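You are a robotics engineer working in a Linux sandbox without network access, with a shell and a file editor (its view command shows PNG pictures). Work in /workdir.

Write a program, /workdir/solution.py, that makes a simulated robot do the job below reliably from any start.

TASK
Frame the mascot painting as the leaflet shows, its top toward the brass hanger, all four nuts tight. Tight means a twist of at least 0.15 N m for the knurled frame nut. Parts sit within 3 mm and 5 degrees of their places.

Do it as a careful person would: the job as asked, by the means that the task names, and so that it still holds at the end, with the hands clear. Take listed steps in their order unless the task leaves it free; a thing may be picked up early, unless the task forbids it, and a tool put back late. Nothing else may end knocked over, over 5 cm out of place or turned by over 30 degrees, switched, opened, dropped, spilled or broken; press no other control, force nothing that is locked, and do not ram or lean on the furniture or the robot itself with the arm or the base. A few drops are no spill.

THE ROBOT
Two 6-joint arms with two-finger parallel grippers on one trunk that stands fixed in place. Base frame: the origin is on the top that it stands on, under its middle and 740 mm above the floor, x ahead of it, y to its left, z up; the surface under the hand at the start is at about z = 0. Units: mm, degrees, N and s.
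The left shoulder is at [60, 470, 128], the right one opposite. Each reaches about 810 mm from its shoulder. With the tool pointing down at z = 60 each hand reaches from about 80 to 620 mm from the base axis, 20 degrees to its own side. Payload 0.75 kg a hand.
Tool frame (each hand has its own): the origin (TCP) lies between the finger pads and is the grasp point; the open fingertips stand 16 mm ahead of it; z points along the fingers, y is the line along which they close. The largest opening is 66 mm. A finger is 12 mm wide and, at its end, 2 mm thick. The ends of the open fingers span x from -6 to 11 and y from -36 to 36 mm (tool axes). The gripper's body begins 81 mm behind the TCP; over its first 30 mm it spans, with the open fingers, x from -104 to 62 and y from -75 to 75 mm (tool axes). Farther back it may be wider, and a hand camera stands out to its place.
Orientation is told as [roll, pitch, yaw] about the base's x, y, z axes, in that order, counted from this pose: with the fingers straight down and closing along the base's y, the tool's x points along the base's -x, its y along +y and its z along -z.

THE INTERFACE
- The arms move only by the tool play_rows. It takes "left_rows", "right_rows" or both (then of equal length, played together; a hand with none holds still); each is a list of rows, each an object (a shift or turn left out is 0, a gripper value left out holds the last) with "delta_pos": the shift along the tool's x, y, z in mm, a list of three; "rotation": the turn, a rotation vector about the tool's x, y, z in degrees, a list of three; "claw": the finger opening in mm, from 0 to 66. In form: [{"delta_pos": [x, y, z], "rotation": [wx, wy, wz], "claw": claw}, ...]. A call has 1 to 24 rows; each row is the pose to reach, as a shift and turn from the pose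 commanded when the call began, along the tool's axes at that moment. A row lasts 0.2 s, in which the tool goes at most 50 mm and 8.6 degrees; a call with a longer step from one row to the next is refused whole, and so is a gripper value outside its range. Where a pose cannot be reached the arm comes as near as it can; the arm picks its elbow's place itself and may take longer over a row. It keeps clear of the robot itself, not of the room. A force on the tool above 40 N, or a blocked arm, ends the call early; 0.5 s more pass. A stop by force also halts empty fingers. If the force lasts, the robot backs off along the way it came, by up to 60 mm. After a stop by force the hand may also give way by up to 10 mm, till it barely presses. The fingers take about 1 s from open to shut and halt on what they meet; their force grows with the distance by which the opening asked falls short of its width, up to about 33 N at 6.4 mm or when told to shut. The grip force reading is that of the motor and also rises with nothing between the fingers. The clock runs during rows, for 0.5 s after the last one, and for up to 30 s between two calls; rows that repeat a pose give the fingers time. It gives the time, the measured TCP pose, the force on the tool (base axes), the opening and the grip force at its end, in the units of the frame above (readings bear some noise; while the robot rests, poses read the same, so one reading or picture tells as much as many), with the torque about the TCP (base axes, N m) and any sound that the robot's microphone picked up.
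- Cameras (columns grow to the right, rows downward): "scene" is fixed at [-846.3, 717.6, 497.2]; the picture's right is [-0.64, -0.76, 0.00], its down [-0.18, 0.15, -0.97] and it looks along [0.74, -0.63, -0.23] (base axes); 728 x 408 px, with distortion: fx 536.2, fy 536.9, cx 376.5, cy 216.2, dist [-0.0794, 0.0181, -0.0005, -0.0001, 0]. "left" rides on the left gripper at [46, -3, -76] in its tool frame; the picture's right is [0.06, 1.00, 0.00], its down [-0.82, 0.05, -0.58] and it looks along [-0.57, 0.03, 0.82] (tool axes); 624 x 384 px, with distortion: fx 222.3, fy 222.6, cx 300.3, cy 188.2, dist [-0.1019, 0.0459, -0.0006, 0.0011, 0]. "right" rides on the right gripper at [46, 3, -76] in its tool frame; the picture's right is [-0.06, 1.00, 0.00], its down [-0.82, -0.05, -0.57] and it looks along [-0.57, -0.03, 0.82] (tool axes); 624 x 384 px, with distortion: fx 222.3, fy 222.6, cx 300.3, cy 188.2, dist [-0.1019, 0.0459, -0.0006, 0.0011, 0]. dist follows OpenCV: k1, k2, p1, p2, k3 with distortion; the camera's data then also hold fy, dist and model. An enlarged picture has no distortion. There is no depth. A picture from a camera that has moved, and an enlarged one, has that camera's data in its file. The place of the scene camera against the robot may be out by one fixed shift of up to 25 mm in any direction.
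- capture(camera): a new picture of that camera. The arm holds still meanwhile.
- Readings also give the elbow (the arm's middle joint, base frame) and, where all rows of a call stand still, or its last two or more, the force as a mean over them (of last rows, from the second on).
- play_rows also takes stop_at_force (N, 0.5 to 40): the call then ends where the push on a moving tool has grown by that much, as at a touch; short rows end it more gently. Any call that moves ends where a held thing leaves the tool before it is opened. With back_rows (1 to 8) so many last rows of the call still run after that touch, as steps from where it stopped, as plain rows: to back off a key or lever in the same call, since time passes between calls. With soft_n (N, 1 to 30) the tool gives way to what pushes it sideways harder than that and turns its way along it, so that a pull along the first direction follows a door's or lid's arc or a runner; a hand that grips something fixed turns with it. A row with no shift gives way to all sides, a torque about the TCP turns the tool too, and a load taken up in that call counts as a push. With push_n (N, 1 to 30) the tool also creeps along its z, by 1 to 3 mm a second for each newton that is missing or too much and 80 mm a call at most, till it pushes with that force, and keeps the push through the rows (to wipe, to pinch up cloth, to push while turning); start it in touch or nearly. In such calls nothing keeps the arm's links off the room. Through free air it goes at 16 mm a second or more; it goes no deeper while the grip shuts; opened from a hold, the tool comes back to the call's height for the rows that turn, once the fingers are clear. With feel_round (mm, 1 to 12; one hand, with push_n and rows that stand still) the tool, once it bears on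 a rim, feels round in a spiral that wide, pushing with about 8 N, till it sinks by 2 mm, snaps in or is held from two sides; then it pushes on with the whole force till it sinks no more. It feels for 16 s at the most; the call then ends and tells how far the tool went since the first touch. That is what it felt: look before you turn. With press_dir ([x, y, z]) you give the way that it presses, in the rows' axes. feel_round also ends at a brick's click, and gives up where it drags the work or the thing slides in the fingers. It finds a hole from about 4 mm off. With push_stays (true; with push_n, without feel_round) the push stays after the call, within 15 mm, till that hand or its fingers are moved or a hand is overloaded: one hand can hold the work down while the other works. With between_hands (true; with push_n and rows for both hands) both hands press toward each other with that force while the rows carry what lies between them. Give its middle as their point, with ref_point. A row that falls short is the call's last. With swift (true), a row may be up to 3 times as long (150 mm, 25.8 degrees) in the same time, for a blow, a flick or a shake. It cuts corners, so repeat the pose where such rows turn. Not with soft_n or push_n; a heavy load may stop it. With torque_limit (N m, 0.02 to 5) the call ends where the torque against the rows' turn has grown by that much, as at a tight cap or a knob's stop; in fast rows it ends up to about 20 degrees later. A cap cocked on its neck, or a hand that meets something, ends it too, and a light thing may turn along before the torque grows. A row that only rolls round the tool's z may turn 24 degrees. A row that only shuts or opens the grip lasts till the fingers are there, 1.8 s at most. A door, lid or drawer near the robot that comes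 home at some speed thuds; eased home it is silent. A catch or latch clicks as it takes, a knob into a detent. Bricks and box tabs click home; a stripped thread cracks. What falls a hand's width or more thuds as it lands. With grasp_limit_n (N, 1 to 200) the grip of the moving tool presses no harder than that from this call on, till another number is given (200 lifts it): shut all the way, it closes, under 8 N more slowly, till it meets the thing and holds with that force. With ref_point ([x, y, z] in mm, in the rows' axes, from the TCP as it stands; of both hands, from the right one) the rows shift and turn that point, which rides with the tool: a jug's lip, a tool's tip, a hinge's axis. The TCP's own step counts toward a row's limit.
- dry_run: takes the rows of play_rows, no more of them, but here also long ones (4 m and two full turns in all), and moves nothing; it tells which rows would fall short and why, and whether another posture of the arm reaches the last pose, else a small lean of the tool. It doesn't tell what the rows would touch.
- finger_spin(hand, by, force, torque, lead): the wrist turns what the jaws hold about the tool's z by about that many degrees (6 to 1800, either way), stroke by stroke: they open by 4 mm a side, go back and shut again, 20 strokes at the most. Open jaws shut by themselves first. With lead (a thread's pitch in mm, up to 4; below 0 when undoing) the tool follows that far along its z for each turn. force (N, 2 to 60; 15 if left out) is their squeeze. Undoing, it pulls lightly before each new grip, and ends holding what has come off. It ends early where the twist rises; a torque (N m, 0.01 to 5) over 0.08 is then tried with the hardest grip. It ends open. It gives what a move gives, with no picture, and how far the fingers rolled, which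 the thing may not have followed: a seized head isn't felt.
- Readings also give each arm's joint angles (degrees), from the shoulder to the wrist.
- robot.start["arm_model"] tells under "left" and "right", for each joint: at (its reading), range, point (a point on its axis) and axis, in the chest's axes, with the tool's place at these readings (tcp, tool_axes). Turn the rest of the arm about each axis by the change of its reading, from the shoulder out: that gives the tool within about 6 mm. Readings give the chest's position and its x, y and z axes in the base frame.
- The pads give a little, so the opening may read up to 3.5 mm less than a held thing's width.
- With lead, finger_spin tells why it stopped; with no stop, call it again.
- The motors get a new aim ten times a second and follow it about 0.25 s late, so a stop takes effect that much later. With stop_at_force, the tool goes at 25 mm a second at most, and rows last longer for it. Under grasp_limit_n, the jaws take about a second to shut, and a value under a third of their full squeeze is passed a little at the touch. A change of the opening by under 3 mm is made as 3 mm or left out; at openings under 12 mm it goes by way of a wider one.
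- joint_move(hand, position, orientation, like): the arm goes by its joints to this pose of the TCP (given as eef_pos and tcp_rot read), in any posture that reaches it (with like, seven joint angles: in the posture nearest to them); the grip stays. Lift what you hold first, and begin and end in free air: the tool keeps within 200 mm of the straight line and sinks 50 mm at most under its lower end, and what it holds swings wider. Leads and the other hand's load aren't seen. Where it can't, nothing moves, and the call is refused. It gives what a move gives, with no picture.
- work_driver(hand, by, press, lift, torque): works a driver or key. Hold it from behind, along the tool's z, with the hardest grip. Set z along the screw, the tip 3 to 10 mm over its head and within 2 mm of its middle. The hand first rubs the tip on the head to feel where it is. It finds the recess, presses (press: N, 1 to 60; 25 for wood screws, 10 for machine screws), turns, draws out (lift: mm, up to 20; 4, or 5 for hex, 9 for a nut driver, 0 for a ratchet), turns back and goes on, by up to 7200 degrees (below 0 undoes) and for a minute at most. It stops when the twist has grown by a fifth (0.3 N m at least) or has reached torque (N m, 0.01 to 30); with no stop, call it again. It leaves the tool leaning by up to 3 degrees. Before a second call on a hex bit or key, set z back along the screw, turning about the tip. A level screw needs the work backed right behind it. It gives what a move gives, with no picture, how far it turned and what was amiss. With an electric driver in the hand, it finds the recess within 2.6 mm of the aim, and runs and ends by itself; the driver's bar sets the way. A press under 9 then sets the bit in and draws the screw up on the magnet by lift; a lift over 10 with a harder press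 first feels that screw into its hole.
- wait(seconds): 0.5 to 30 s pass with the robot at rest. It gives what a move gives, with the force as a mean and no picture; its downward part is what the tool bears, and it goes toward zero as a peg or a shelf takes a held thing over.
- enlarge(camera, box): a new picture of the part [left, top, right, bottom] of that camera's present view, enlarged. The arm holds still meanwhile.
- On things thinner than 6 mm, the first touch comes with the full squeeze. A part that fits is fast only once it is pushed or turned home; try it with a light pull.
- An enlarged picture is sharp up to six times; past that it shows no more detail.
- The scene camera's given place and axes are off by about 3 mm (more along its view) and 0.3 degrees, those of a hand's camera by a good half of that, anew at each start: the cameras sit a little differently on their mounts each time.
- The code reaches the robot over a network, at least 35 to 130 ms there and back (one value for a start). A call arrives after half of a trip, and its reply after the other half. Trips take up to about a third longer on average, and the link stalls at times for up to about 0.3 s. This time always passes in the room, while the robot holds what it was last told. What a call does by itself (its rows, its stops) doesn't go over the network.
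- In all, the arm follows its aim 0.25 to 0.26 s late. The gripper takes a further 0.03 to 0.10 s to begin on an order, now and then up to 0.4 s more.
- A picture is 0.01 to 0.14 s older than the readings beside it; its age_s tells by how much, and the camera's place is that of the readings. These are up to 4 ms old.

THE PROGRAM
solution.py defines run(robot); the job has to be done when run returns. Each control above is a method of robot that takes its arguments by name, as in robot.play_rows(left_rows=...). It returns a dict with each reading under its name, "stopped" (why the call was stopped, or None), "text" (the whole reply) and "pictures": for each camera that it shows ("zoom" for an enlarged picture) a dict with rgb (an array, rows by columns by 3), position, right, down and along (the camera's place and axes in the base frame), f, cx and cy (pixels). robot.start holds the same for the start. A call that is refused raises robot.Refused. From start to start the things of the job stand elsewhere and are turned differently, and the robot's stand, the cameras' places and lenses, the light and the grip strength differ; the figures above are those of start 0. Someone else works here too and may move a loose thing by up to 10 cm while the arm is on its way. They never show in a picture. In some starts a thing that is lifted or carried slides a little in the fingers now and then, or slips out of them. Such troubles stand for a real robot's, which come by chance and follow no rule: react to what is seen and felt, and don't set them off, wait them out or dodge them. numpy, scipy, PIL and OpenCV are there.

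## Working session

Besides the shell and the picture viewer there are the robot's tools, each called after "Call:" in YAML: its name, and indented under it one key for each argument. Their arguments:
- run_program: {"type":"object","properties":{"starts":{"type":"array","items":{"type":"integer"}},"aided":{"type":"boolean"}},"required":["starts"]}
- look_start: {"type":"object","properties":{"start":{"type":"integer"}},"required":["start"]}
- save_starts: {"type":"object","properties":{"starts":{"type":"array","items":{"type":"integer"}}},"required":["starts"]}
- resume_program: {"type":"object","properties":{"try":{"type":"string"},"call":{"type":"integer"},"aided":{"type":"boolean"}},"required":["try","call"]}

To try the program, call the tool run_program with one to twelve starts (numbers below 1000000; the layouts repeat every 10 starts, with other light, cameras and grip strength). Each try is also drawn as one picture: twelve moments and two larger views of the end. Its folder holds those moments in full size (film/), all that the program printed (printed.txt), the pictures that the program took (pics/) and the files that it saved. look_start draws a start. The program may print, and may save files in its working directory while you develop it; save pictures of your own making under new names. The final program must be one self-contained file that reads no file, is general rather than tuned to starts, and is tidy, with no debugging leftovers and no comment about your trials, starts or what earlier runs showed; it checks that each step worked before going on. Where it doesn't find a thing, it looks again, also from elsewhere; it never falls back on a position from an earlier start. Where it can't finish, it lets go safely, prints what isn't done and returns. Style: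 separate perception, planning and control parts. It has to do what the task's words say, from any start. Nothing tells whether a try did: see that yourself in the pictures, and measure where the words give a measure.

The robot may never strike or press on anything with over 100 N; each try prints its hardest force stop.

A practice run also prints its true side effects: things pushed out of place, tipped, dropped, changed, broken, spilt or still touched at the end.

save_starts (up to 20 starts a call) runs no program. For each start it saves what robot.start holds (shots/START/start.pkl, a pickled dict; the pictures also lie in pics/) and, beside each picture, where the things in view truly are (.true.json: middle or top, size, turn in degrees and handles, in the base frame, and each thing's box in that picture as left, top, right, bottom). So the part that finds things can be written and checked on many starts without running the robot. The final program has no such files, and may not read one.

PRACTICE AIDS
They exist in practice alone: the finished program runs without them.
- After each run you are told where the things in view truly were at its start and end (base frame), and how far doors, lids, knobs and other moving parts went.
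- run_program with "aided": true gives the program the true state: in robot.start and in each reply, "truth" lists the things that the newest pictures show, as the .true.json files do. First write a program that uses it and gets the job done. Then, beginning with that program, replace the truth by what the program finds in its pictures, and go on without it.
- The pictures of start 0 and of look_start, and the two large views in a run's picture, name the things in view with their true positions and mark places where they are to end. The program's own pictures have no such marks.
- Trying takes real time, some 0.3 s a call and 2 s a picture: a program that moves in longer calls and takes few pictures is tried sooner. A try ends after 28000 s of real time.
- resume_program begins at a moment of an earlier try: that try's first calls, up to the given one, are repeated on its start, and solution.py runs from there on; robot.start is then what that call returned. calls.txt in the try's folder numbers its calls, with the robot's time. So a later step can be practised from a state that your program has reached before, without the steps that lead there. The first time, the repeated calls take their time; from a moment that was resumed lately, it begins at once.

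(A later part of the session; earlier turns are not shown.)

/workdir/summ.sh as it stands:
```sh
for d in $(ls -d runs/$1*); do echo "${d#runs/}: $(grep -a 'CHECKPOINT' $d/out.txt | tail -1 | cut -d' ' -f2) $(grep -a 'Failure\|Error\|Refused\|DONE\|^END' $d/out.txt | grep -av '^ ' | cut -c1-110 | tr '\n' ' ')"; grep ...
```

Call:
run_program:
  starts: [122,123,124,125,126,127,129,130,131,132,133,138]
  aided: true

```text
start 122: the program ran to its end; ended at 361 s after 217 calls; force stops 0; side effects: none; picture: runs/057_start122/film.png
truly, at the start (base frame, mm): mascot painting middle [177.0, 158.0, 86.0], turned 13.0 degrees; cream window mount middle [155.0, 252.0, 86.0], turned 13.0 degrees; clear acrylic pane middle [166.0, 205.0, 86.0], turned 13.0 degrees; red picture frame middle [195.0, -246.0, 6.0], turned -82.0 degrees; knurled frame nut middle [-4.0, -157.0, 7.0], turned -123.0 degrees; knurled frame nut middle [62.0, -271.0, 7.0], turned -107.0 degrees; knurled frame nut middle [-3.0, -218.0, 7.0], turned -82.0 degrees; knurled frame nut middle [74.0, -351.0, 7.0], turned -85.0 degrees; frame back panel middle [174.0, -50.0, 61.0], turned -90.0 degrees; leaflet middle [468.0, -86.0, 133.0], turned -101.0 degrees; slotted sheet stand middle [166.0, 203.0, 13.0], turned -77.0 degrees
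truly, at the end (base frame, mm): mascot painting middle [161.0, -51.0, 54.0], turned -89.0 degrees; cream window mount middle [161.0, -51.0, 56.0], turned -89.0 degrees; clear acrylic pane middle [161.0, -51.0, 59.0], turned -89.0 degrees; red picture frame middle [261.0, -342.0, 6.0], turned -79.0 degrees; knurled frame nut middle [-4.0, -157.0, 7.0], turned -123.0 degrees; knurled frame nut middle [62.0, -271.0, 7.0], turned -107.0 degrees; knurled frame nut middle [-3.0, -218.0, 7.0], turned -82.0 degrees; knurled frame nut middle [74.0, -351.0, 7.0], turned -85.0 degrees; frame back panel middle [175.0, -50.0, 61.0], turned -89.0 degrees; slotted sheet stand middle [166.0, 206.0, 13.0], turned -77.0 degrees; leaflet middle [468.0, -86.0, 133.0], turned -101.0 degrees

start 123: the program ran to its end; ended at 469 s after 271 calls; force stops 1, the hardest at 45 N; side effects: pf pane is still touched; picture: runs/057_start123/film.png
truly, at the start (base frame, mm): mascot painting middle [212.0, 262.0, 86.0], turned 25.0 degrees; cream window mount middle [171.0, 349.0, 86.0], turned 25.0 degrees; clear acrylic pane middle [191.0, 306.0, 86.0], turned 25.0 degrees; red picture frame middle [189.0, -243.0, 6.0], turned -87.0 degrees; knurled frame nut middle [71.0, -100.0, 7.0], turned -61.0 degrees; knurled frame nut middle [40.0, -156.0, 7.0], turned -55.0 degrees; knurled frame nut middle [7.0, -242.0, 7.0], turned -106.0 degrees; knurled frame nut middle [63.0, -269.0, 7.0], turned -107.0 degrees; slotted sheet stand middle [192.0, 304.0, 13.0], turned -65.0 degrees; frame back panel middle [174.0, 50.0, 61.0], turned -90.0 degrees; leaflet middle [480.0, 4.0, 133.0], turned -83.0 degrees
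truly, at the end (base frame, mm): mascot painting middle [162.0, 49.0, 54.0], turned -89.0 degrees; cream window mount middle [162.0, 49.0, 56.0], turned -89.0 degrees; clear acrylic pane middle [128.0, 314.0, 50.0], turned 26.0 degrees; red picture frame middle [190.0, -261.0, 6.0], turned -87.0 degrees; knurled frame nut middle [71.0, -100.0, 7.0], turned -61.0 degrees; knurled frame nut middle [40.0, -156.0, 7.0], turned -55.0 degrees; knurled frame nut middle [7.0, -242.0, 7.0], turned -106.0 degrees; knurled frame nut middle [63.0, -269.0, 7.0], turned -107.0 degrees; slotted sheet stand middle [190.0, 306.0, 13.0], turned -65.0 degrees; frame back panel middle [176.0, 50.0, 61.0], turned -89.0 degrees; leaflet middle [480.0, 4.0, 133.0], turned -83.0 degrees

start 124: the program ran to its end; ended at 449 s after 288 calls; force stops 0; side effects: none; picture: runs/057_start124/film.png
truly, at the start (base frame, mm): mascot painting middle [177.0, 211.0, 86.0], turned -9.0 degrees; cream window mount middle [193.0, 306.0, 86.0], turned -9.0 degrees; clear acrylic pane middle [185.0, 259.0, 86.0], turned -9.0 degrees; red picture frame middle [215.0, -186.0, 6.0], turned -70.0 degrees; knurled frame nut middle [56.0, -112.0, 7.0], turned -102.0 degrees; knurled frame nut middle [76.0, -179.0, 7.0], turned -96.0 degrees; knurled frame nut middle [-2.0, -222.0, 7.0], turned -123.0 degrees; knurled frame nut middle [133.0, -340.0, 7.0], turned -87.0 degrees; leaflet middle [452.0, 186.0, 133.0], turned -76.0 degrees; frame back panel middle [174.0, 50.0, 61.0], turned -90.0 degrees; slotted sheet stand middle [185.0, 257.0, 13.0], turned -99.0 degrees
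truly, at the end (base frame, mm): mascot painting middle [160.0, 50.0, 54.0], turned -90.0 degrees; cream window mount middle [160.0, 50.0, 56.0], turned -90.0 degrees; clear acrylic pane middle [160.0, 50.0, 59.0], turned -90.0 degrees; red picture frame middle [231.0, -243.0, 6.0], turned -70.0 degrees; knurled frame nut middle [56.0, -112.0, 7.0], turned -102.0 degrees; knurled frame nut middle [76.0, -179.0, 7.0], turned -96.0 degrees; knurled frame nut middle [-2.0, -222.0, 7.0], turned -123.0 degrees; knurled frame nut middle [133.0, -340.0, 7.0], turned -87.0 degrees; frame back panel middle [174.0, 51.0, 61.0], turned -90.0 degrees; slotted sheet stand middle [185.0, 260.0, 13.0], turned -99.0 degrees; leaflet middle [452.0, 186.0, 133.0], turned -76.0 degrees

start 125: the program ran to its end; ended at 371 s after 227 calls; force stops 0; side effects: none; picture: runs/057_start125/film.png
truly, at the start (base frame, mm): mascot painting middle [230.0, 214.0, 86.0], turned 17.0 degrees; cream window mount middle [202.0, 306.0, 86.0], turned 17.0 degrees; clear acrylic pane middle [216.0, 260.0, 86.0], turned 17.0 degrees; red picture frame middle [214.0, -181.0, 6.0], turned -77.0 degrees; knurled frame nut middle [74.0, -52.0, 7.0], turned -125.0 degrees; knurled frame nut middle [-31.0, -121.0, 7.0], turned -102.0 degrees; knurled frame nut middle [19.0, -174.0, 7.0], turned -125.0 degrees; knurled frame nut middle [45.0, -287.0, 7.0], turned -55.0 degrees; slotted sheet stand middle [217.0, 258.0, 13.0], turned -73.0 degrees; frame back panel middle [174.0, 50.0, 61.0], turned -90.0 degrees; leaflet middle [475.0, 42.0, 133.0], turned -96.0 degrees
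truly, at the end (base frame, mm): mascot painting middle [157.0, 48.0, 54.0], turned -90.0 degrees; cream window mount middle [157.0, 48.0, 56.0], turned -90.0 degrees; clear acrylic pane middle [157.0, 48.0, 59.0], turned -90.0 degrees; red picture frame middle [173.0, -167.0, 6.0], turned -89.0 degrees; knurled frame nut middle [74.0, -52.0, 7.0], turned -125.0 degrees; knurled frame nut middle [-31.0, -121.0, 7.0], turned -102.0 degrees; knurled frame nut middle [19.0, -174.0, 7.0], turned -125.0 degrees; knurled frame nut middle [45.0, -287.0, 7.0], turned -55.0 degrees; frame back panel middle [172.0, 49.0, 61.0], turned -90.0 degrees; slotted sheet stand middle [215.0, 263.0, 13.0], turned -73.0 degrees; leaflet middle [475.0, 42.0, 133.0], turned -96.0 degrees

start 126: the program ran to its end; ended at 340 s after 207 calls; force stops 0; side effects: none; picture: runs/057_start126/film.png
truly, at the start (base frame, mm): mascot painting middle [107.0, 195.0, 86.0], turned -30.0 degrees; cream window mount middle [155.0, 278.0, 86.0], turned -30.0 degrees; clear acrylic pane middle [131.0, 236.0, 86.0], turned -30.0 degrees; red picture frame middle [270.0, -335.0, 6.0], turned -97.0 degrees; knurled frame nut middle [130.0, -314.0, 7.0], turned -96.0 degrees; knurled frame nut middle [137.0, -374.0, 7.0], turned -61.0 degrees; leaflet middle [403.0, 65.0, 133.0], turned -86.0 degrees; frame back panel middle [174.0, -50.0, 61.0], turned -90.0 degrees; slotted sheet stand middle [130.0, 235.0, 13.0], turned -120.0 degrees
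truly, at the end (base frame, mm): mascot painting middle [159.0, -51.0, 54.0], turned -90.0 degrees; cream window mount middle [159.0, -51.0, 56.0], turned -90.0 degrees; clear acrylic pane middle [159.0, -51.0, 59.0], turned -90.0 degrees; red picture frame middle [270.0, -335.0, 6.0], turned -97.0 degrees; knurled frame nut middle [169.0, -161.0, 7.0], turned -65.0 degrees; knurled frame nut middle [67.0, -172.0, 7.0], turned -116.0 degrees; knurled frame nut middle [130.0, -314.0, 7.0], turned -96.0 degrees; knurled frame nut middle [137.0, -374.0, 7.0], turned -61.0 degrees; frame back panel middle [174.0, -50.0, 61.0], turned -90.0 degrees; leaflet middle [403.0, 65.0, 133.0], turned -86.0 degrees; slotted sheet stand middle [131.0, 237.0, 13.0], turned -120.0 degrees

start 127: the program ran to its end; ended at 359 s after 217 calls; force stops 0; side effects: none; picture: runs/057_start127/film.png
truly, at the start (base frame, mm): mascot painting middle [160.0, 207.0, 86.0], turned 31.0 degrees; cream window mount middle [111.0, 290.0, 86.0], turned 31.0 degrees; clear acrylic pane middle [136.0, 248.0, 86.0], turned 31.0 degrees; red picture frame middle [206.0, -265.0, 6.0], turned -93.0 degrees; knurled frame nut middle [34.0, -114.0, 7.0], turned -63.0 degrees; knurled frame nut middle [80.0, -226.0, 7.0], turned -93.0 degrees; knurled frame nut middle [87.0, -295.0, 7.0], turned -60.0 degrees; knurled frame nut middle [-8.0, -341.0, 7.0], turned -111.0 degrees; leaflet middle [435.0, -65.0, 133.0], turned -84.0 degrees; frame back panel middle [174.0, -50.0, 61.0], turned -90.0 degrees; slotted sheet stand middle [136.0, 247.0, 13.0], turned -59.0 degrees
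truly, at the end (base frame, mm): mascot painting middle [160.0, -51.0, 54.0], turned -91.0 degrees; cream window mount middle [160.0, -51.0, 56.0], turned -91.0 degrees; clear acrylic pane middle [160.0, -51.0, 59.0], turned -91.0 degrees; red picture frame middle [246.0, -345.0, 6.0], turned -81.0 degrees; knurled frame nut middle [34.0, -114.0, 7.0], turned -63.0 degrees; knurled frame nut middle [80.0, -226.0, 7.0], turned -93.0 degrees; knurled frame nut middle [87.0, -295.0, 7.0], turned -60.0 degrees; knurled frame nut middle [-8.0, -341.0, 7.0], turned -111.0 degrees; frame back panel middle [174.0, -50.0, 61.0], turned -91.0 degrees; slotted sheet stand middle [135.0, 249.0, 13.0], turned -59.0 degrees; leaflet middle [435.0, -65.0, 133.0], turned -84.0 degrees

start 129: the program ran to its end; ended at 374 s after 240 calls; force stops 0; side effects: none; picture: runs/057_start129/film.png
truly, at the start (base frame, mm): mascot painting middle [189.0, 135.0, 86.0], turned -19.0 degrees; cream window mount middle [221.0, 226.0, 86.0], turned -19.0 degrees; clear acrylic pane middle [205.0, 180.0, 86.0], turned -19.0 degrees; red picture frame middle [193.0, -262.0, 6.0], turned -73.0 degrees; knurled frame nut middle [-20.0, -219.0, 7.0], turned -76.0 degrees; knurled frame nut middle [-6.0, -345.0, 7.0], turned -96.0 degrees; knurled frame nut middle [45.0, -305.0, 7.0], turned -74.0 degrees; leaflet middle [494.0, -48.0, 133.0], turned -92.0 degrees; frame back panel middle [174.0, -50.0, 61.0], turned -90.0 degrees; slotted sheet stand middle [204.0, 179.0, 13.0], turned -109.0 degrees
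truly, at the end (base frame, mm): mascot painting middle [159.0, -51.0, 54.0], turned -90.0 degrees; cream window mount middle [159.0, -51.0, 56.0], turned -90.0 degrees; clear acrylic pane middle [159.0, -51.0, 59.0], turned -90.0 degrees; red picture frame middle [278.0, -291.0, 6.0], turned -91.0 degrees; knurled frame nut middle [20.0, -136.0, 7.0], turned -84.0 degrees; knurled frame nut middle [-20.0, -219.0, 7.0], turned -76.0 degrees; knurled frame nut middle [-6.0, -345.0, 7.0], turned -96.0 degrees; knurled frame nut middle [45.0, -305.0, 7.0], turned -74.0 degrees; frame back panel middle [174.0, -50.0, 61.0], turned -90.0 degrees; slotted sheet stand middle [205.0, 181.0, 13.0], turned -109.0 degrees; leaflet middle [494.0, -48.0, 133.0], turned -92.0 degrees

start 130: the program ran to its end; ended at 366 s after 219 calls; force stops 0; side effects: none; picture: runs/057_start130/film.png
truly, at the start (base frame, mm): mascot painting middle [204.0, 187.0, 86.0], turned -6.0 degrees; cream window mount middle [214.0, 283.0, 86.0], turned -6.0 degrees; clear acrylic pane middle [209.0, 235.0, 86.0], turned -6.0 degrees; red picture frame middle [196.0, -274.0, 6.0], turned -99.0 degrees; knurled frame nut middle [46.0, -143.0, 7.0], turned -96.0 degrees; knurled frame nut middle [39.0, -243.0, 7.0], turned -65.0 degrees; knurled frame nut middle [43.0, -319.0, 7.0], turned -82.0 degrees; knurled frame nut middle [-24.0, -274.0, 7.0], turned -81.0 degrees; leaflet middle [425.0, -130.0, 133.0], turned -85.0 degrees; frame back panel middle [174.0, -50.0, 61.0], turned -90.0 degrees; slotted sheet stand middle [209.0, 233.0, 13.0], turned -96.0 degrees
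truly, at the end (base frame, mm): mascot painting middle [159.0, -50.0, 54.0], turned -90.0 degrees; cream window mount middle [159.0, -50.0, 56.0], turned -90.0 degrees; clear acrylic pane middle [159.0, -50.0, 59.0], turned -90.0 degrees; red picture frame middle [172.0, -258.0, 6.0], turned -89.0 degrees; knurled frame nut middle [46.0, -143.0, 7.0], turned -96.0 degrees; knurled frame nut middle [39.0, -243.0, 7.0], turned -65.0 degrees; knurled frame nut middle [43.0, -319.0, 7.0], turned -82.0 degrees; knurled frame nut middle [-24.0, -274.0, 7.0], turned -81.0 degrees; frame back panel middle [174.0, -49.0, 61.0], turned -90.0 degrees; slotted sheet stand middle [209.0, 236.0, 13.0], turned -96.0 degrees; leaflet middle [425.0, -130.0, 133.0], turned -85.0 degrees

start 131: the program ran to its end; ended at 359 s after 222 calls; force stops 0; side effects: none; picture: runs/057_start131/film.png
truly, at the start (base frame, mm): mascot painting middle [158.0, 199.0, 86.0], turned 6.0 degrees; cream window mount middle [148.0, 294.0, 86.0], turned 6.0 degrees; clear acrylic pane middle [153.0, 246.0, 86.0], turned 6.0 degrees; red picture frame middle [226.0, -225.0, 6.0], turned -84.0 degrees; knurled frame nut middle [-6.0, -217.0, 7.0], turned -60.0 degrees; knurled frame nut middle [17.0, -325.0, 7.0], turned -55.0 degrees; slotted sheet stand middle [153.0, 245.0, 13.0], turned -84.0 degrees
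truly, at the end (base frame, mm): mascot painting middle [161.0, 48.0, 54.0], turned -89.0 degrees; cream window mount middle [161.0, 48.0, 56.0], turned -89.0 degrees; clear acrylic pane middle [161.0, 48.0, 59.0], turned -89.0 degrees; red picture frame middle [225.0, -250.0, 6.0], turned -84.0 degrees; knurled frame nut middle [50.0, -55.0, 7.0], turned -91.0 degrees; knurled frame nut middle [82.0, -130.0, 7.0], turned -73.0 degrees; knurled frame nut middle [-6.0, -217.0, 7.0], turned -60.0 degrees; knurled frame nut middle [17.0, -325.0, 7.0], turned -55.0 degrees; frame back panel middle [176.0, 49.0, 61.0], turned -89.0 degrees; slotted sheet stand middle [153.0, 250.0, 13.0], turned -84.0 degrees; leaflet middle [466.0, -65.0, 133.0], turned -81.0 degrees

start 132: the program ran to its end; ended at 382 s after 233 calls; force stops 0; side effects: none; picture: runs/057_start132/film.png
truly, at the start (base frame, mm): mascot painting middle [177.0, 158.0, 86.0], turned 13.0 degrees; cream window mount middle [155.0, 252.0, 86.0], turned 13.0 degrees; clear acrylic pane middle [166.0, 205.0, 86.0], turned 13.0 degrees; red picture frame middle [195.0, -246.0, 6.0], turned -82.0 degrees; knurled frame nut middle [-4.0, -157.0, 7.0], turned -123.0 degrees; knurled frame nut middle [62.0, -271.0, 7.0], turned -107.0 degrees; knurled frame nut middle [-3.0, -218.0, 7.0], turned -82.0 degrees; knurled frame nut middle [74.0, -351.0, 7.0], turned -85.0 degrees; leaflet middle [468.0, -86.0, 133.0], turned -101.0 degrees; frame back panel middle [174.0, -50.0, 61.0], turned -90.0 degrees; slotted sheet stand middle [166.0, 203.0, 13.0], turned -77.0 degrees
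truly, at the end (base frame, mm): mascot painting middle [163.0, -50.0, 54.0], turned -89.0 degrees; cream window mount middle [162.0, -51.0, 56.0], turned -89.0 degrees; clear acrylic pane middle [163.0, -50.0, 59.0], turned -89.0 degrees; red picture frame middle [246.0, -348.0, 6.0], turned -79.0 degrees; knurled frame nut middle [-4.0, -157.0, 7.0], turned -123.0 degrees; knurled frame nut middle [62.0, -271.0, 7.0], turned -107.0 degrees; knurled frame nut middle [-3.0, -218.0, 7.0], turned -82.0 degrees; knurled frame nut middle [74.0, -351.0, 7.0], turned -85.0 degrees; frame back panel middle [177.0, -49.0, 61.0], turned -89.0 degrees; slotted sheet stand middle [166.0, 204.0, 13.0], turned -77.0 degrees; leaflet middle [468.0, -86.0, 133.0], turned -101.0 degrees

start 133: the program ran to its end; ended at 407 s after 247 calls; force stops 0; side effects: none; picture: runs/057_start133/film.png
truly, at the start (base frame, mm): mascot painting middle [212.0, 262.0, 86.0], turned 25.0 degrees; cream window mount middle [171.0, 349.0, 86.0], turned 25.0 degrees; clear acrylic pane middle [191.0, 306.0, 86.0], turned 25.0 degrees; red picture frame middle [189.0, -243.0, 6.0], turned -87.0 degrees; knurled frame nut middle [40.0, -156.0, 7.0], turned -55.0 degrees; knurled frame nut middle [7.0, -242.0, 7.0], turned -106.0 degrees; knurled frame nut middle [63.0, -269.0, 7.0], turned -107.0 degrees; slotted sheet stand middle [192.0, 304.0, 13.0], turned -65.0 degrees; leaflet middle [480.0, 4.0, 133.0], turned -83.0 degrees; frame back panel middle [174.0, 50.0, 61.0], turned -90.0 degrees
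truly, at the end (base frame, mm): mascot painting middle [162.0, 48.0, 54.0], turned -89.0 degrees; cream window mount middle [162.0, 48.0, 56.0], turned -89.0 degrees; clear acrylic pane middle [162.0, 48.0, 59.0], turned -89.0 degrees; red picture frame middle [188.0, -261.0, 6.0], turned -81.0 degrees; knurled frame nut middle [71.0, -100.0, 7.0], turned -61.0 degrees; knurled frame nut middle [40.0, -156.0, 7.0], turned -55.0 degrees; knurled frame nut middle [7.0, -242.0, 7.0], turned -106.0 degrees; knurled frame nut middle [63.0, -269.0, 7.0], turned -107.0 degrees; frame back panel middle [176.0, 50.0, 61.0], turned -89.0 degrees; slotted sheet stand middle [190.0, 308.0, 13.0], turned -66.0 degrees; leaflet middle [480.0, 4.0, 133.0], turned -83.0 degrees

start 138: the program ran to its end; ended at 400 s after 256 calls; force stops 0; side effects: none; picture: runs/057_start138/film.png
truly, at the start (base frame, mm): mascot painting middle [129.0, 222.0, 86.0], turned 5.0 degrees; cream window mount middle [121.0, 318.0, 86.0], turned 5.0 degrees; clear acrylic pane middle [125.0, 270.0, 86.0], turned 5.0 degrees; red picture frame middle [205.0, -176.0, 6.0], turned -87.0 degrees; knurled frame nut middle [76.0, -33.0, 7.0], turned -95.0 degrees; knurled frame nut middle [13.0, -257.0, 7.0], turned -64.0 degrees; slotted sheet stand middle [125.0, 268.0, 13.0], turned -85.0 degrees; frame back panel middle [174.0, 50.0, 61.0], turned -90.0 degrees
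truly, at the end (base frame, mm): mascot painting middle [160.0, 48.0, 54.0], turned -89.0 degrees; cream window mount middle [160.0, 48.0, 56.0], turned -89.0 degrees; clear acrylic pane middle [160.0, 49.0, 59.0], turned -89.0 degrees; red picture frame middle [174.0, -167.0, 6.0], turned -90.0 degrees; knurled frame nut middle [76.0, -33.0, 7.0], turned -95.0 degrees; knurled frame nut middle [28.0, -83.0, 7.0], turned -82.0 degrees; knurled frame nut middle [13.0, -257.0, 7.0], turned -64.0 degrees; frame back panel middle [175.0, 50.0, 61.0], turned -89.0 degrees; slotted sheet stand middle [125.0, 270.0, 13.0], turned -85.0 degrees; leaflet middle [473.0, -22.0, 133.0], turned -108.0 degrees
```

```bash
cd /workdir; sh summ.sh 057; grep -a "^hues" runs/057*/out.txt | cut -c10-140
```

```text
057_start122: mount <run_path>.Failure: the pane hasn't gone down on the studs END t 360.7 calls 217 views 67 cpu 24 
057_start123: mount <run_path>.Failure: the fingers missed the pane END t 468.9 calls 271 views 71 cpu 22 
      1 fetch_sheet the left arm was stopped: the held thing left the tool; the commanded pose is now the measured one
      2 fetch_sheet the right hand missed the pane
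      2 fetch_sheet the fingers missed the pane
057_start124: mount <run_path>.Failure: the pane hasn't gone down on the studs END t 448.8 calls 288 views 83 cpu 30 
057_start125: mount <run_path>.Failure: the pane hasn't gone down on the studs END t 370.2 calls 227 views 66 cpu 23 
057_start126: mount <run_path>.Failure: the pane hasn't gone down on the studs END t 339.2 calls 207 views 60 cpu 19 
057_start127: mount <run_path>.Failure: the pane hasn't gone down on the studs END t 358.8 calls 217 views 66 cpu 23 
057_start129: mount <run_path>.Failure: the pane hasn't gone down on the studs END t 373.3 calls 240 views 70 cpu 26 
      1 clear_lane the frame isn't where it was
057_start130: mount <run_path>.Failure: the pane hasn't gone down on the studs END t 365.1 calls 219 views 66 cpu 23 
057_start131: mount <run_path>.Failure: the pane hasn't gone down on the studs END t 358.0 calls 222 views 66 cpu 23 
057_start132: mount <run_path>.Failure: the pane hasn't gone down on the studs END t 381.7 calls 233 views 69 cpu 23 
      1 fetch_sheet the stand isn't where it was
057_start133: mount <run_path>.Failure: the pane hasn't gone down on the studs END t 406.6 calls 247 views 73 cpu 26 
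057_start138: mount <run_path>.Failure: the pane hasn't gone down on the studs END t 399.5 calls 256 views 76 cpu 28 
      1 clear_lane the frame isn't where it was
start122/out.txt:hues None [0.2  0.19 0.18 0.19]
start122/out.txt:hues [0.2  0.19 0.18 0.19] [0.16 0.16 0.16 0.16]
start123/out.txt:hues None [0.2  0.19 0.19 0.19]
start124/out.txt:hues None [0.2  0.18 0.17 0.19]
start124/out.txt:hues [0.2  0.18 0.17 0.19] [0.16 0.16 0.16 0.16]
start125/out.txt:hues None [0.2  0.19 0.18 0.19]
start125/out.txt:hues [0.2  0.19 0.18 0.19] [0.16 0.16 0.16 0.16]
start126/out.txt:hues None [0.21 0.19 0.19 0.19]
start126/out.txt:hues [0.21 0.19 0.19 0.19] [0.17 0.17 0.16 0.17]
start127/out.txt:hues None [0.22 0.2  0.2  0.2 ]
start127/out.txt:hues [0.22 0.2  0.2  0.2 ] [0.18 0.17 0.17 0.17]
start129/out.txt:hues None [0.21 0.2  0.2  0.2 ]
start129/out.txt:hues [0.21 0.2  0.2  0.2 ] [0.17 0.17 0.17 0.17]
start130/out.txt:hues None [0.21 0.2  0.19 0.19]
start130/out.txt:hues [0.21 0.2  0.19 0.19] [0.17 0.17 0.17 0.17]
start131/out.txt:hues None [0.21 0.2  0.19 0.2 ]
start131/out.txt:hues [0.21 0.2  0.19 0.2 ] [0.17 0.17 0.17 0.17]
start132/out.txt:hues None [0.21 0.2  0.19 0.19]
start132/out.txt:hues [0.21 0.2  0.19 0.19] [0.17 0.17 0.17 0.17]
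start133/out.txt:hues None [0.19 0.18 0.17 0.18]
start133/out.txt:hues [0.19 0.18 0.17 0.18] [0.16 0.15 0.15 0.15]
start138/out.txt:hues None [0.21 0.19 0.19 0.19]
start138/out.txt:hues [0.21 0.19 0.19 0.19] [0.17 0.17 0.16 0.17]
```

```bash
cd /workdir && cat src/c_parts.py src/d_vision.py
```

```text
# ======================================================================================
# The parts
# ======================================================================================
# A part's frame has its origin in its middle, x toward its top, y to its left, z out of its face.

HALF = np.array([80.0, 100.0])
HOLES = rectangle((66.0, 86.0))
HOLE_RADIUS, STUD_RADIUS = 4.0, 3.0
PANEL_MIDDLE, PANEL_TOP, STUD_TOP = 46.0, 52.0, 81.0
RISER_HALF = (68.0, 88.0)
NUT_RADIUS, NUT_FACE, NUT_FOOT, NUT_BORE, NUT_HEIGHT = 10.85, 10.0, 7.4, 3.3, 13.0
NUT_WIDTHS = (17.5, 23.0)
STAND_HALF, STAND_FLOOR, STAND_TOP = 70.0, 6.0, 26.0
SLOTS = (-48.0, 0.0, 48.0)
RAIL_FROM, RAIL_TO = 2.2, 10.2


class Plate:
    """A flat part: its thickness, its colour class, and half the size of its window or picture."""

    def __init__(self, name, thickness, colour, window=None, picture=None):
        self.name, self.thickness, self.colour = name, thickness, colour
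        self.window, self.picture = window, picture


PANEL = Plate("back panel", 12.0, "panel")
PAINTING = Plate("painting", 3.0, "pale", picture=(49.5, 67.0))
MOUNT = Plate("mount", 2.5, "pale", window=(44.0, 60.0))
PANE = Plate("pane", 3.0, None)
FRAME = Plate("frame", 12.0, "red", window=(52.0, 72.0))
SHEETS = (PAINTING, MOUNT, PANE)
LAYERS = SHEETS + (FRAME,)


def seat_height(part):
    """Height of a layer's underside in the finished stack."""
    return PANEL_TOP + sum(layer.thickness for layer in LAYERS[:LAYERS.index(part)])


def face_height(part):
    return PANEL_TOP if part is PANEL else seat_height(part) + part.thickness


def seat_of(panel, part):
    """Pose of a layer in the finished stack."""
    return levelled(panel, seat_height(part) + part.thickness / 2)


FRAME_BAR = HALF[1] - FRAME.window[1]
STACK_TOP = face_height(FRAME)
NUT_SEAT = STACK_TOP + NUT_HEIGHT / 2
STUD_TOPS = HOLES + (STUD_TOP - PANEL_MIDDLE) * UP


def resting_height(nut):
    """How high the middle of a nut is above the ground that it rests on."""
    rings = np.array([[NUT_FACE, NUT_HEIGHT / 2], [NUT_RADIUS, 0], [NUT_FOOT, -NUT_HEIGHT / 2]])
    return np.max(rings @ [np.linalg.norm(nut[:2, 2]), -nut[2, 2]])


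def is_upright(nut):
    return nut[2, 2] > 0.95


def in_slot(slot):
    """Pose of a sheet in the stand, whose x runs along the slots."""
    return tool_pose([0, slot, STAND_FLOOR + HALF[0]], -Y_AXIS, UP)


# ======================================================================================
# Perception: pictures and model fitting
# ======================================================================================

TABLE_HUE = np.array([-0.13, -0.16])
# Convex pieces of one finger in the tool frame, y counted from its pad, with some room to spare.
FINGER_PIECES = (
    [(-9, -2, 19), (10, -2, 19), (10, 5, 19), (-9, 5, 19), (17, -2, -30), (17, 24, -30), (-22, -1, -62), (-22, 20, -62)],
    [(19, 6, -29), (19, 48, -29), (26, 6, -45), (26, 48, -45), (22, 2, -70), (22, 48, -70),
     (-22, -1, -62), (-40, 48, -80), (-40, -1, -80)])


class View:
    """One picture, freed of distortion, with the pose of the camera that took it."""

    def __init__(self, picture, camera, hue=TABLE_HUE, mount=None, opening=0.0):
        self.camera, self.hue = camera, hue
        self.focal = np.array([picture["f"], picture.get("fy", picture["f"])], float)
        self.centre = np.array([picture["cx"], picture["cy"]], float)
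        self.rgb = np.asarray(picture["rgb"], np.float32)
        self.clear = np.ones(self.rgb.shape[:2], np.uint8)
        if np.any(picture.get("dist", 0)):
            self._straighten(np.asarray(picture["dist"], float))
        self.size = np.array(self.rgb.shape[1::-1])
        self.clear = cv2.erode(self.clear, np.ones((5, 5), np.uint8), borderValue=0)
        if mount is not None:
            for piece in FINGER_PIECES:
                for side in (1, -1):
                    self.hide(carry(camera @ inverse(mount), (np.array(piece) + [0, opening / 2, 0]) * [1, side, 1]))
        self._classes = {}

    def _straighten(self, dist, border=20):
        def matrix():
            return np.array([[self.focal[0], 0, self.centre[0]], [0, self.focal[1], self.centre[1]], [0, 0, 1]])
        before = matrix()
        self.centre = self.centre + border
        size = (self.rgb.shape[1] + 2 * border, self.rgb.shape[0] + 2 * border)
        maps = cv2.initUndistortRectifyMap(before, dist, None, matrix(), size, cv2.CV_32FC1)
        self.rgb = np.maximum(cv2.remap(self.rgb, *maps, cv2.INTER_CUBIC, borderMode=cv2.BORDER_REPLICATE), 0)
        self.clear = cv2.remap(self.clear, *maps, cv2.INTER_NEAREST)

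    @property
    def eye(self):
        return self.camera[:3, 3]

    def depth(self, points):
        return (np.asarray(points, float) - self.eye) @ self.camera[:3, 2]

    def project(self, points):
        local = (np.asarray(points, float) - self.eye) @ self.camera[:3, :3]
        return local[..., :2] / np.maximum(local[..., 2:], 3.0) * self.focal + self.centre

    def on_level(self, pixels, height):
        """Where the rays of pixels meet a level plane."""
        flat = (np.asarray(pixels, float) - self.centre) / self.focal
        rays = np.concatenate([flat, np.ones(flat.shape[:-1] + (1,))], -1) @ self.camera[:3, :3].T
        return self.eye + rays * (height - self.eye[2]) / np.minimum(rays[..., 2:], -1e-3)

    def hide(self, corners):
        """Leaves out the part of the picture that a convex body covers."""
        hull = cv2.convexHull(np.clip(self.project(corners), -2e4, 2e4).astype(np.int32))
        cv2.fillConvexPoly(self.clear, hull, 0)

    def hide_bold_edges(self):
        """Leaves out edges that are too strong to be those of a clear thing."""
        slopes = np.gradient(cv2.GaussianBlur(self.rgb, (0, 0), 1.2), axis=(0, 1))
        bold = np.linalg.norm(np.concatenate(slopes, 2), axis=2) > 20
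        self.clear[cv2.dilate(bold.astype(np.uint8), np.ones((5, 5), np.uint8)) > 0] = 0

    def shows(self, points):
        return read_pixels(self.clear, self.project(points), cv2.INTER_NEAREST) > 0

    def hues(self):
        """Red and blue against green on a log scale, counted from the table's colour."""
        logs = np.log(cv2.GaussianBlur(self.rgb, (0, 0), 0.8) + 4)
        return logs[..., 0] - logs[..., 1] - self.hue[0], logs[..., 2] - logs[..., 1] - self.hue[1]

    def mask(self, name):
        """1 where the picture has the named colour class, else 0."""
        if not self._classes:
            red, blue = self.hues()
            light = self.rgb.max(2)
            wood = (blue < -0.07) & (blue > 0.1 - 1.3 * red) & (light > 30)
            classes = {
                "panel": wood & (red > 0.33) & (red < 0.9),
                "wood": wood & (red > 0.22) & (red < 0.9),
                "red": (red > np.where(blue > 0.02, 0.62, 0.8)) & (blue > -0.45) & (light > 45),
                "brass": (red > 0.1) & (red < 0.7) & (blue < -0.12 - 0.9 * red) & (light > 45),
                "pale": (red > 0.08) & (red < 0.36) & (blue > -0.12) & (blue < 0.22) & (light > 85),
                "table": (np.abs(red + 0.02) < 0.08) & (np.abs(blue) < 0.09) & (light > 50) & (self.rgb[..., 0] < 228),
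                "glare": (self.rgb[..., 0] > 228) & (red > 0.06) & (blue < 0.16),
                "dark": light < 70}
            self._classes = {key: value.astype(np.float32) for key, value in classes.items()}
        return self._classes[name]

    def share(self, name, points):
        """The part of the points in sight that have the named colour; nan if none is in sight."""
        seen = self.shows(points)
        return read_pixels(self.mask(name), self.project(points))[seen].mean() if seen.any() else np.nan


def read_pixels(image, pixels, how=cv2.INTER_LINEAR):
    pixels = np.clip(pixels, -3e4, 3e4).astype(np.float32)
    shape = pixels.shape[:-1]
    grid = pixels.reshape(shape[0], -1, 2)
    return cv2.remap(image, grid[..., 0], grid[..., 1], how).reshape(shape + image.shape[2:])


def table_hue(view):
    """The colour of the table top as this camera renders it."""
    hues = np.stack(view.hues(), -1)[(view.rgb[..., 1] > 70) & (view.clear > 0)]
    middle = np.zeros(2)
    for radius in (0.1, 0.08, 0.06, 0.05):
        near = np.linalg.norm(hues - middle, axis=1) < radius
        if near.sum() > 500:
            middle = np.median(hues[near], 0)
    return view.hue + middle


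class Edges:
    """Short pieces of a model's edges: middles, directions, outward normals and lengths."""

    def __init__(self, middle, along, out, length):
        self.middle, self.along, self.out, self.length = middle, along, out, length

    def __add__(self, other):
        return Edges(*(np.concatenate(pair) for pair in zip(self.arrays(), other.arrays())))

    def __radd__(self, _):
        return self

    def arrays(self):
        return self.middle, self.along, self.out, self.length

    def only(self, keep):
        return Edges(*(array[keep] for array in self.arrays()))

    def moved(self, shift):
        return Edges(self.middle + shift, self.along, self.out, self.length)

    def carried(self, frame):
        return Edges(carry(frame, self.middle), self.along @ frame[:3, :3].T, self.out @ frame[:3, :3].T, self.length)

    def flipped(self):
        return Edges(self.middle, self.along, -self.out, self.length)

    def facing(self, eye):
        return np.sum((eye - self.middle) * self.out, 1) > 0


def line_edges(first, last, out, spacing=8.0):
    first, last = np.asarray(first, float), np.asarray(last, float)
    length = np.linalg.norm(last - first)
    count = max(1, int(round(length / spacing)))
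    middle = first + (last - first) * ((np.arange(count) + 0.5) / count)[:, None]
    return Edges(middle, np.tile(unit(last - first), (count, 1)), np.tile(out, (count, 1)).astype(float),
                 np.full(count, length / count))


def rectangle_edges(half, spacing=8.0):
    corners = rectangle(half)
    return sum(line_edges(a, b, np.cross(unit(b - a), UP), spacing) for a, b in zip(corners, np.roll(corners, -1, 0)))


def circle(radius, count):
    angles = (np.arange(count) + 0.5) * 2 * np.pi / count
    return radius * np.stack([np.cos(angles), np.sin(angles), np.zeros(count)], 1)


def circle_edges(centre, radius, count):
    out = circle(1.0, count)
    return Edges(centre + radius * out, np.cross(UP, out), out, np.full(count, min(0.4, 6.3 / count) * radius))


def outline(contour, thickness, eye):
    """Of a flat body's two rims, everywhere the one that is seen against the background."""
    upper = thickness / 2 * np.sign(eye[2])
    return contour.moved(np.where(contour.facing(eye), -upper, upper)[:, None] * UP)


def near_rim(contour, thickness, eye):
    return contour.moved(thickness / 2 * np.sign(eye[2]) * UP)


def flank_edges(foot, height, radius, eye, spacing=4.0):
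    """The two sides of an upright cylinder as seen from the eye."""
    side = unit(np.cross(UP, eye - foot))
    return sum(line_edges(foot + radius * out, foot + radius * out + height * UP, out, spacing) for out in (side, -side))


def find_edges(view, frame, edges, colour, reach, faint):
    """Searches across each edge piece, up to `reach` mm, for the border of a colour class, or for
    any change of colour. Gives the pieces found, their pixels, their normals and their weights."""
    middle = carry(frame, edges.middle)
    at = view.project(middle)
    half = view.project(middle + edges.along @ frame[:3, :3].T * edges.length[:, None] / 2) - at
    normal = unit(half[:, ::-1] * [1, -1])
    normal *= np.where(np.sum((view.project(middle + edges.out @ frame[:3, :3].T) - at) * normal, 1) < 0, -1, 1)[:, None]
    span = np.clip(reach * view.focal[0] / np.maximum(view.depth(middle), 30), 1.8, 60)
    pitch = 0.5 if span.max() < 16 else 1.0
    offsets = np.arange(-span.max() - 3, span.max() + 3, pitch)
    line = at[:, None] + offsets[None, :, None] * normal[:, None]
    band = line[:, :, None] + np.linspace(-0.85, 0.85, 7)[None, None, :, None] * half[:, None, None]
    profile = read_pixels(view.rgb if colour is None else view.mask(colour), band).mean(2)
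    slope = gaussian_filter1d(profile, 1.5, axis=1, order=1) / pitch
    strength = np.linalg.norm(slope, axis=2) / faint if colour is None else -slope / 0.06
    free = read_pixels(view.clear, line, cv2.INTER_NEAREST) > 0
    peak = np.zeros_like(free)
    peak[:, 1:-1] = (strength[:, 1:-1] >= strength[:, :-2]) & (strength[:, 1:-1] > strength[:, 2:])
    peak &= free & (strength > 1) & (np.abs(offsets) <= span[:, None])
    merit = np.where(peak, np.sqrt(np.abs(strength)) * np.exp(-0.7 * (offsets / span[:, None]) ** 2), 0)
    in_sight = view.shows(middle) & (view.depth(middle) > 30)
    rows = np.flatnonzero((merit.max(1) > 0) & in_sight)
    best = merit[rows].argmax(1)
    before, top, after = (strength[rows, best + k] for k in (-1, 0, 1))
    offset = offsets[best] + pitch * 0.5 * (before - after) / np.minimum(before - 2 * top + after, -1e-6)
    weight = np.clip(top / 2.5, 0, 1) / np.maximum(span[rows] / 4, 0.45)
    return edges.middle[rows], at[rows] + offset[:, None] * normal[rows], normal[rows] * weight[:, None], in_sight.sum()


class Fit:
    """A fitted pose, its information matrix, and how many edge pieces were in sight and matched."""

    def __init__(self, frame, information, in_sight, matched):
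        self.frame, self.information, self.in_sight, self.matched = frame, information, in_sight, matched
        self.quality = matched / max(in_sight, 1)


def fit_edges(views, model, guess, spread, reaches, begin=None, faint=2.5):
    """Moves a model from its guessed pose onto the edges in the views.

    model(eye) lists (edges, colour class) as seen from a point in the model's frame; `spread` is
    how far the guess may be off along and about the model's axes."""
    frame = guess if begin is None else begin
    firmness = 1 / np.asarray(spread, float) ** 2
    result = Fit(frame, np.zeros((6, 6)), 0, 0)
    for reach in reaches:
        found = [(view,) + find_edges(view, frame, edges, colour, reach, faint) for view in views
                 for edges, colour in model(carry(inverse(frame), view.eye)) if len(edges.middle)]
        if sum(len(item[1]) for item in found) < 4:
            return Fit(frame, np.zeros((6, 6)), sum(item[4] for item in found), 0)

        def misses(trial):
            return np.concatenate([np.sum((view.project(carry(trial, points)) - pixels) * normals, 1)
                                   for view, points, pixels, normals, _ in found])

        miss = misses(frame)
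        slope = np.stack([(misses(frame @ step(0.01 * axis)) - miss) / 0.01 for axis in np.eye(6)], 1)
        off, change = step_between(guess, frame), np.zeros(6)
        for softness in (3.0, 2.0, 1.5, 1.0, 1.0, 1.0):
            weight = 1 / (1 + ((miss + slope @ change) / softness) ** 2) ** 2
            information = slope.T @ (slope * weight[:, None])
            change = -np.linalg.solve(information + np.diag(firmness), slope.T @ (weight * miss) + firmness * off)
        frame = frame @ step(change)
        result = Fit(frame, information, sum(item[4] for item in found), int(np.sum(np.abs(misses(frame)) < 1.5)))
    return result


def fit_nearby(view, model, guess, spread, reach, pitch, reaches):
    """The best fit from beginnings all round the guessed pose, `pitch` apart."""
    offsets = pitch * np.arange(-(reach // pitch), reach // pitch + 1)
    fits = [fit_edges([view], model, guess @ pose(offset), spread, reaches) for offset in lattice(offsets, offsets, 0)]
    return max(fits, key=lambda fit: fit.matched)


def top_map(views, colour, height, low, high, cell):
    """The colour class as seen from above on a level plane: 1 for it, -1 against, 0 if unseen."""
    x, y = np.meshgrid(np.arange(low[0], high[0], cell), np.arange(low[1], high[1], cell), indexing="ij")
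    points = np.stack([x, y, np.full(x.shape, height)], -1)
    result, best = np.zeros(x.shape, np.float32), np.zeros(x.shape)
    for view in views:
        steep = unit(view.eye - points)[..., 2] * view.shows(points) * (view.depth(points) > 30)
        result = np.where(steep > best, 2 * read_pixels(view.mask(colour), view.project(points)) - 1, result)
        best = np.maximum(best, steep)
    return result.astype(np.float32)


def search_flat(views, colour, height, half, window=None, low=(-200, -650), high=(620, 550), yaws=range(-90, 90, 5)):
    """The best place of a level rectangle or ring of one colour, with a score up to 1."""
    cell = 4.0
    seen = top_map(views, colour, height, low, high, cell)
    radius = int((np.hypot(*half) + 12) / cell)
    x, y = cell * np.mgrid[-radius:radius + 1, -radius:radius + 1]
    best = (-np.inf, None)
    for yaw in yaws:
        local = np.abs(np.stack([x, y], -1) @ turn([0, 0, yaw])[:2, :2])
        body = (local < half).all(-1) & ~(local < (window or 0)).all(-1)
        around = (local < np.add(half, 14)).all(-1) & ~body
        template = (0.7 * body / body.sum() - 0.3 * around / around.sum()).astype(np.float32)
        _, score, _, (column, row) = cv2.minMaxLoc(cv2.matchTemplate(seen, template, cv2.TM_CCORR))
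        if score > best[0]:
            best = (score, flat_pose([low[0] + (row + radius) * cell, low[1] + (column + radius) * cell, height], yaw))
    return best


def search_standing(views, samples, centre, reach, yaws):
    """The best place and turn of a thing that stands on the table, with a score up to 1.

    `samples` lists (points of the thing, what each colour class counts there)."""
    votes = [(view, points, sum(worth * view.mask(name) for name, worth in colours.items()) * view.clear)
             for view in views for points, colours in samples]
    offsets = np.arange(-reach, reach + 1, 10.0)
    trials = np.stack(np.meshgrid(centre[0] + offsets, centre[1] + offsets, yaws), -1).reshape(-1, 3)
    nearby = np.stack(np.meshgrid(*[np.arange(-2.0, 3)] * 3), -1).reshape(-1, 3)
    for blur in (4.0, 2.0, 1.0):
        turns = Rotation.from_euler("z", trials[:, 2:], degrees=True).as_matrix().astype(np.float32)
        places = (trials * [1, 1, 0])[:, None]
        scores = np.zeros(len(trials))
        for view, points, image in votes:
            image = cv2.GaussianBlur(image, (0, 0), blur)
            for part in np.array_split(np.arange(len(trials)), len(trials) // 8000 + 1):
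                scores[part] += read_pixels(image, view.project(points @ turns[part].transpose(0, 2, 1) + places[part])).mean(1)
        best = trials[np.argsort(-scores)[:5]]
        trials = (best[:, None] + nearby * [blur, blur, blur / 2]).reshape(-1, 3)
    return scores.max() / len(votes), flat_pose(best[0] * [1, 1, 0], best[0, 2])


def search_rectangles(view, frame, halves, reach, swing):
    """Slides and turns rectangles about one middle in the plane of a frame, onto edges however faint.
    Gives the part of their length that lies on an edge, and the pose."""
    size = np.max(halves, axis=0).astype(int) + reach + 12
    grid = np.stack(np.meshgrid(np.arange(-size[0], size[0] + 1), np.arange(-size[1], size[1] + 1), 0, indexing="ij"), -1)[:, :, 0]
    smooth = cv2.GaussianBlur(view.rgb, (0, 0), max(0.5, 0.6 * view.focal[0] / view.depth(frame[:3, 3])))
    best = (-np.inf, frame)
    for yaw in np.arange(-swing, swing + 0.1, 1.0):
        turned = frame @ flat_pose([0, 0, 0], yaw)
        pixels = view.project(carry(turned, grid))
        image = read_pixels(smooth, pixels)
        seen = cv2.erode(read_pixels(view.clear, pixels, cv2.INTER_NEAREST), np.ones((5, 5), np.uint8)) > 0
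        score = 0
        for order in ((0, 1), (1, 0)):
            rise = np.linalg.norm(np.gradient(cv2.blur(image.transpose(order + (2,)), (15, 1)), axis=0), axis=2)
            crest = rise - cv2.morphologyEx(rise, cv2.MORPH_OPEN, np.ones((7, 1), np.uint8))
            edge = np.where(seen.transpose(order), np.clip(crest - 0.5, 0, 1), 0.3).astype(np.float32)
            edge = cv2.blur(cv2.dilate(edge, np.ones((3, 1), np.uint8)), (1, 3))
            row, column = size[list(order)]
            for half in halves:
                across, along = np.round(half).astype(int)[list(order)]
                sums = cv2.boxFilter(edge, -1, (2 * along + 1, 1), normalize=False)
                for line in (row - across, row + across):
                    score = score + sums[line - reach:line + reach + 1, column - reach:column + reach + 1].transpose(order)
        if score.max() > best[0]:
            best = (score.max(), turned @ pose(np.r_[np.subtract(np.unravel_index(score.argmax(), score.shape), reach), 0]))
    return best[0] / (4 * np.sum(halves)), best[1]
```

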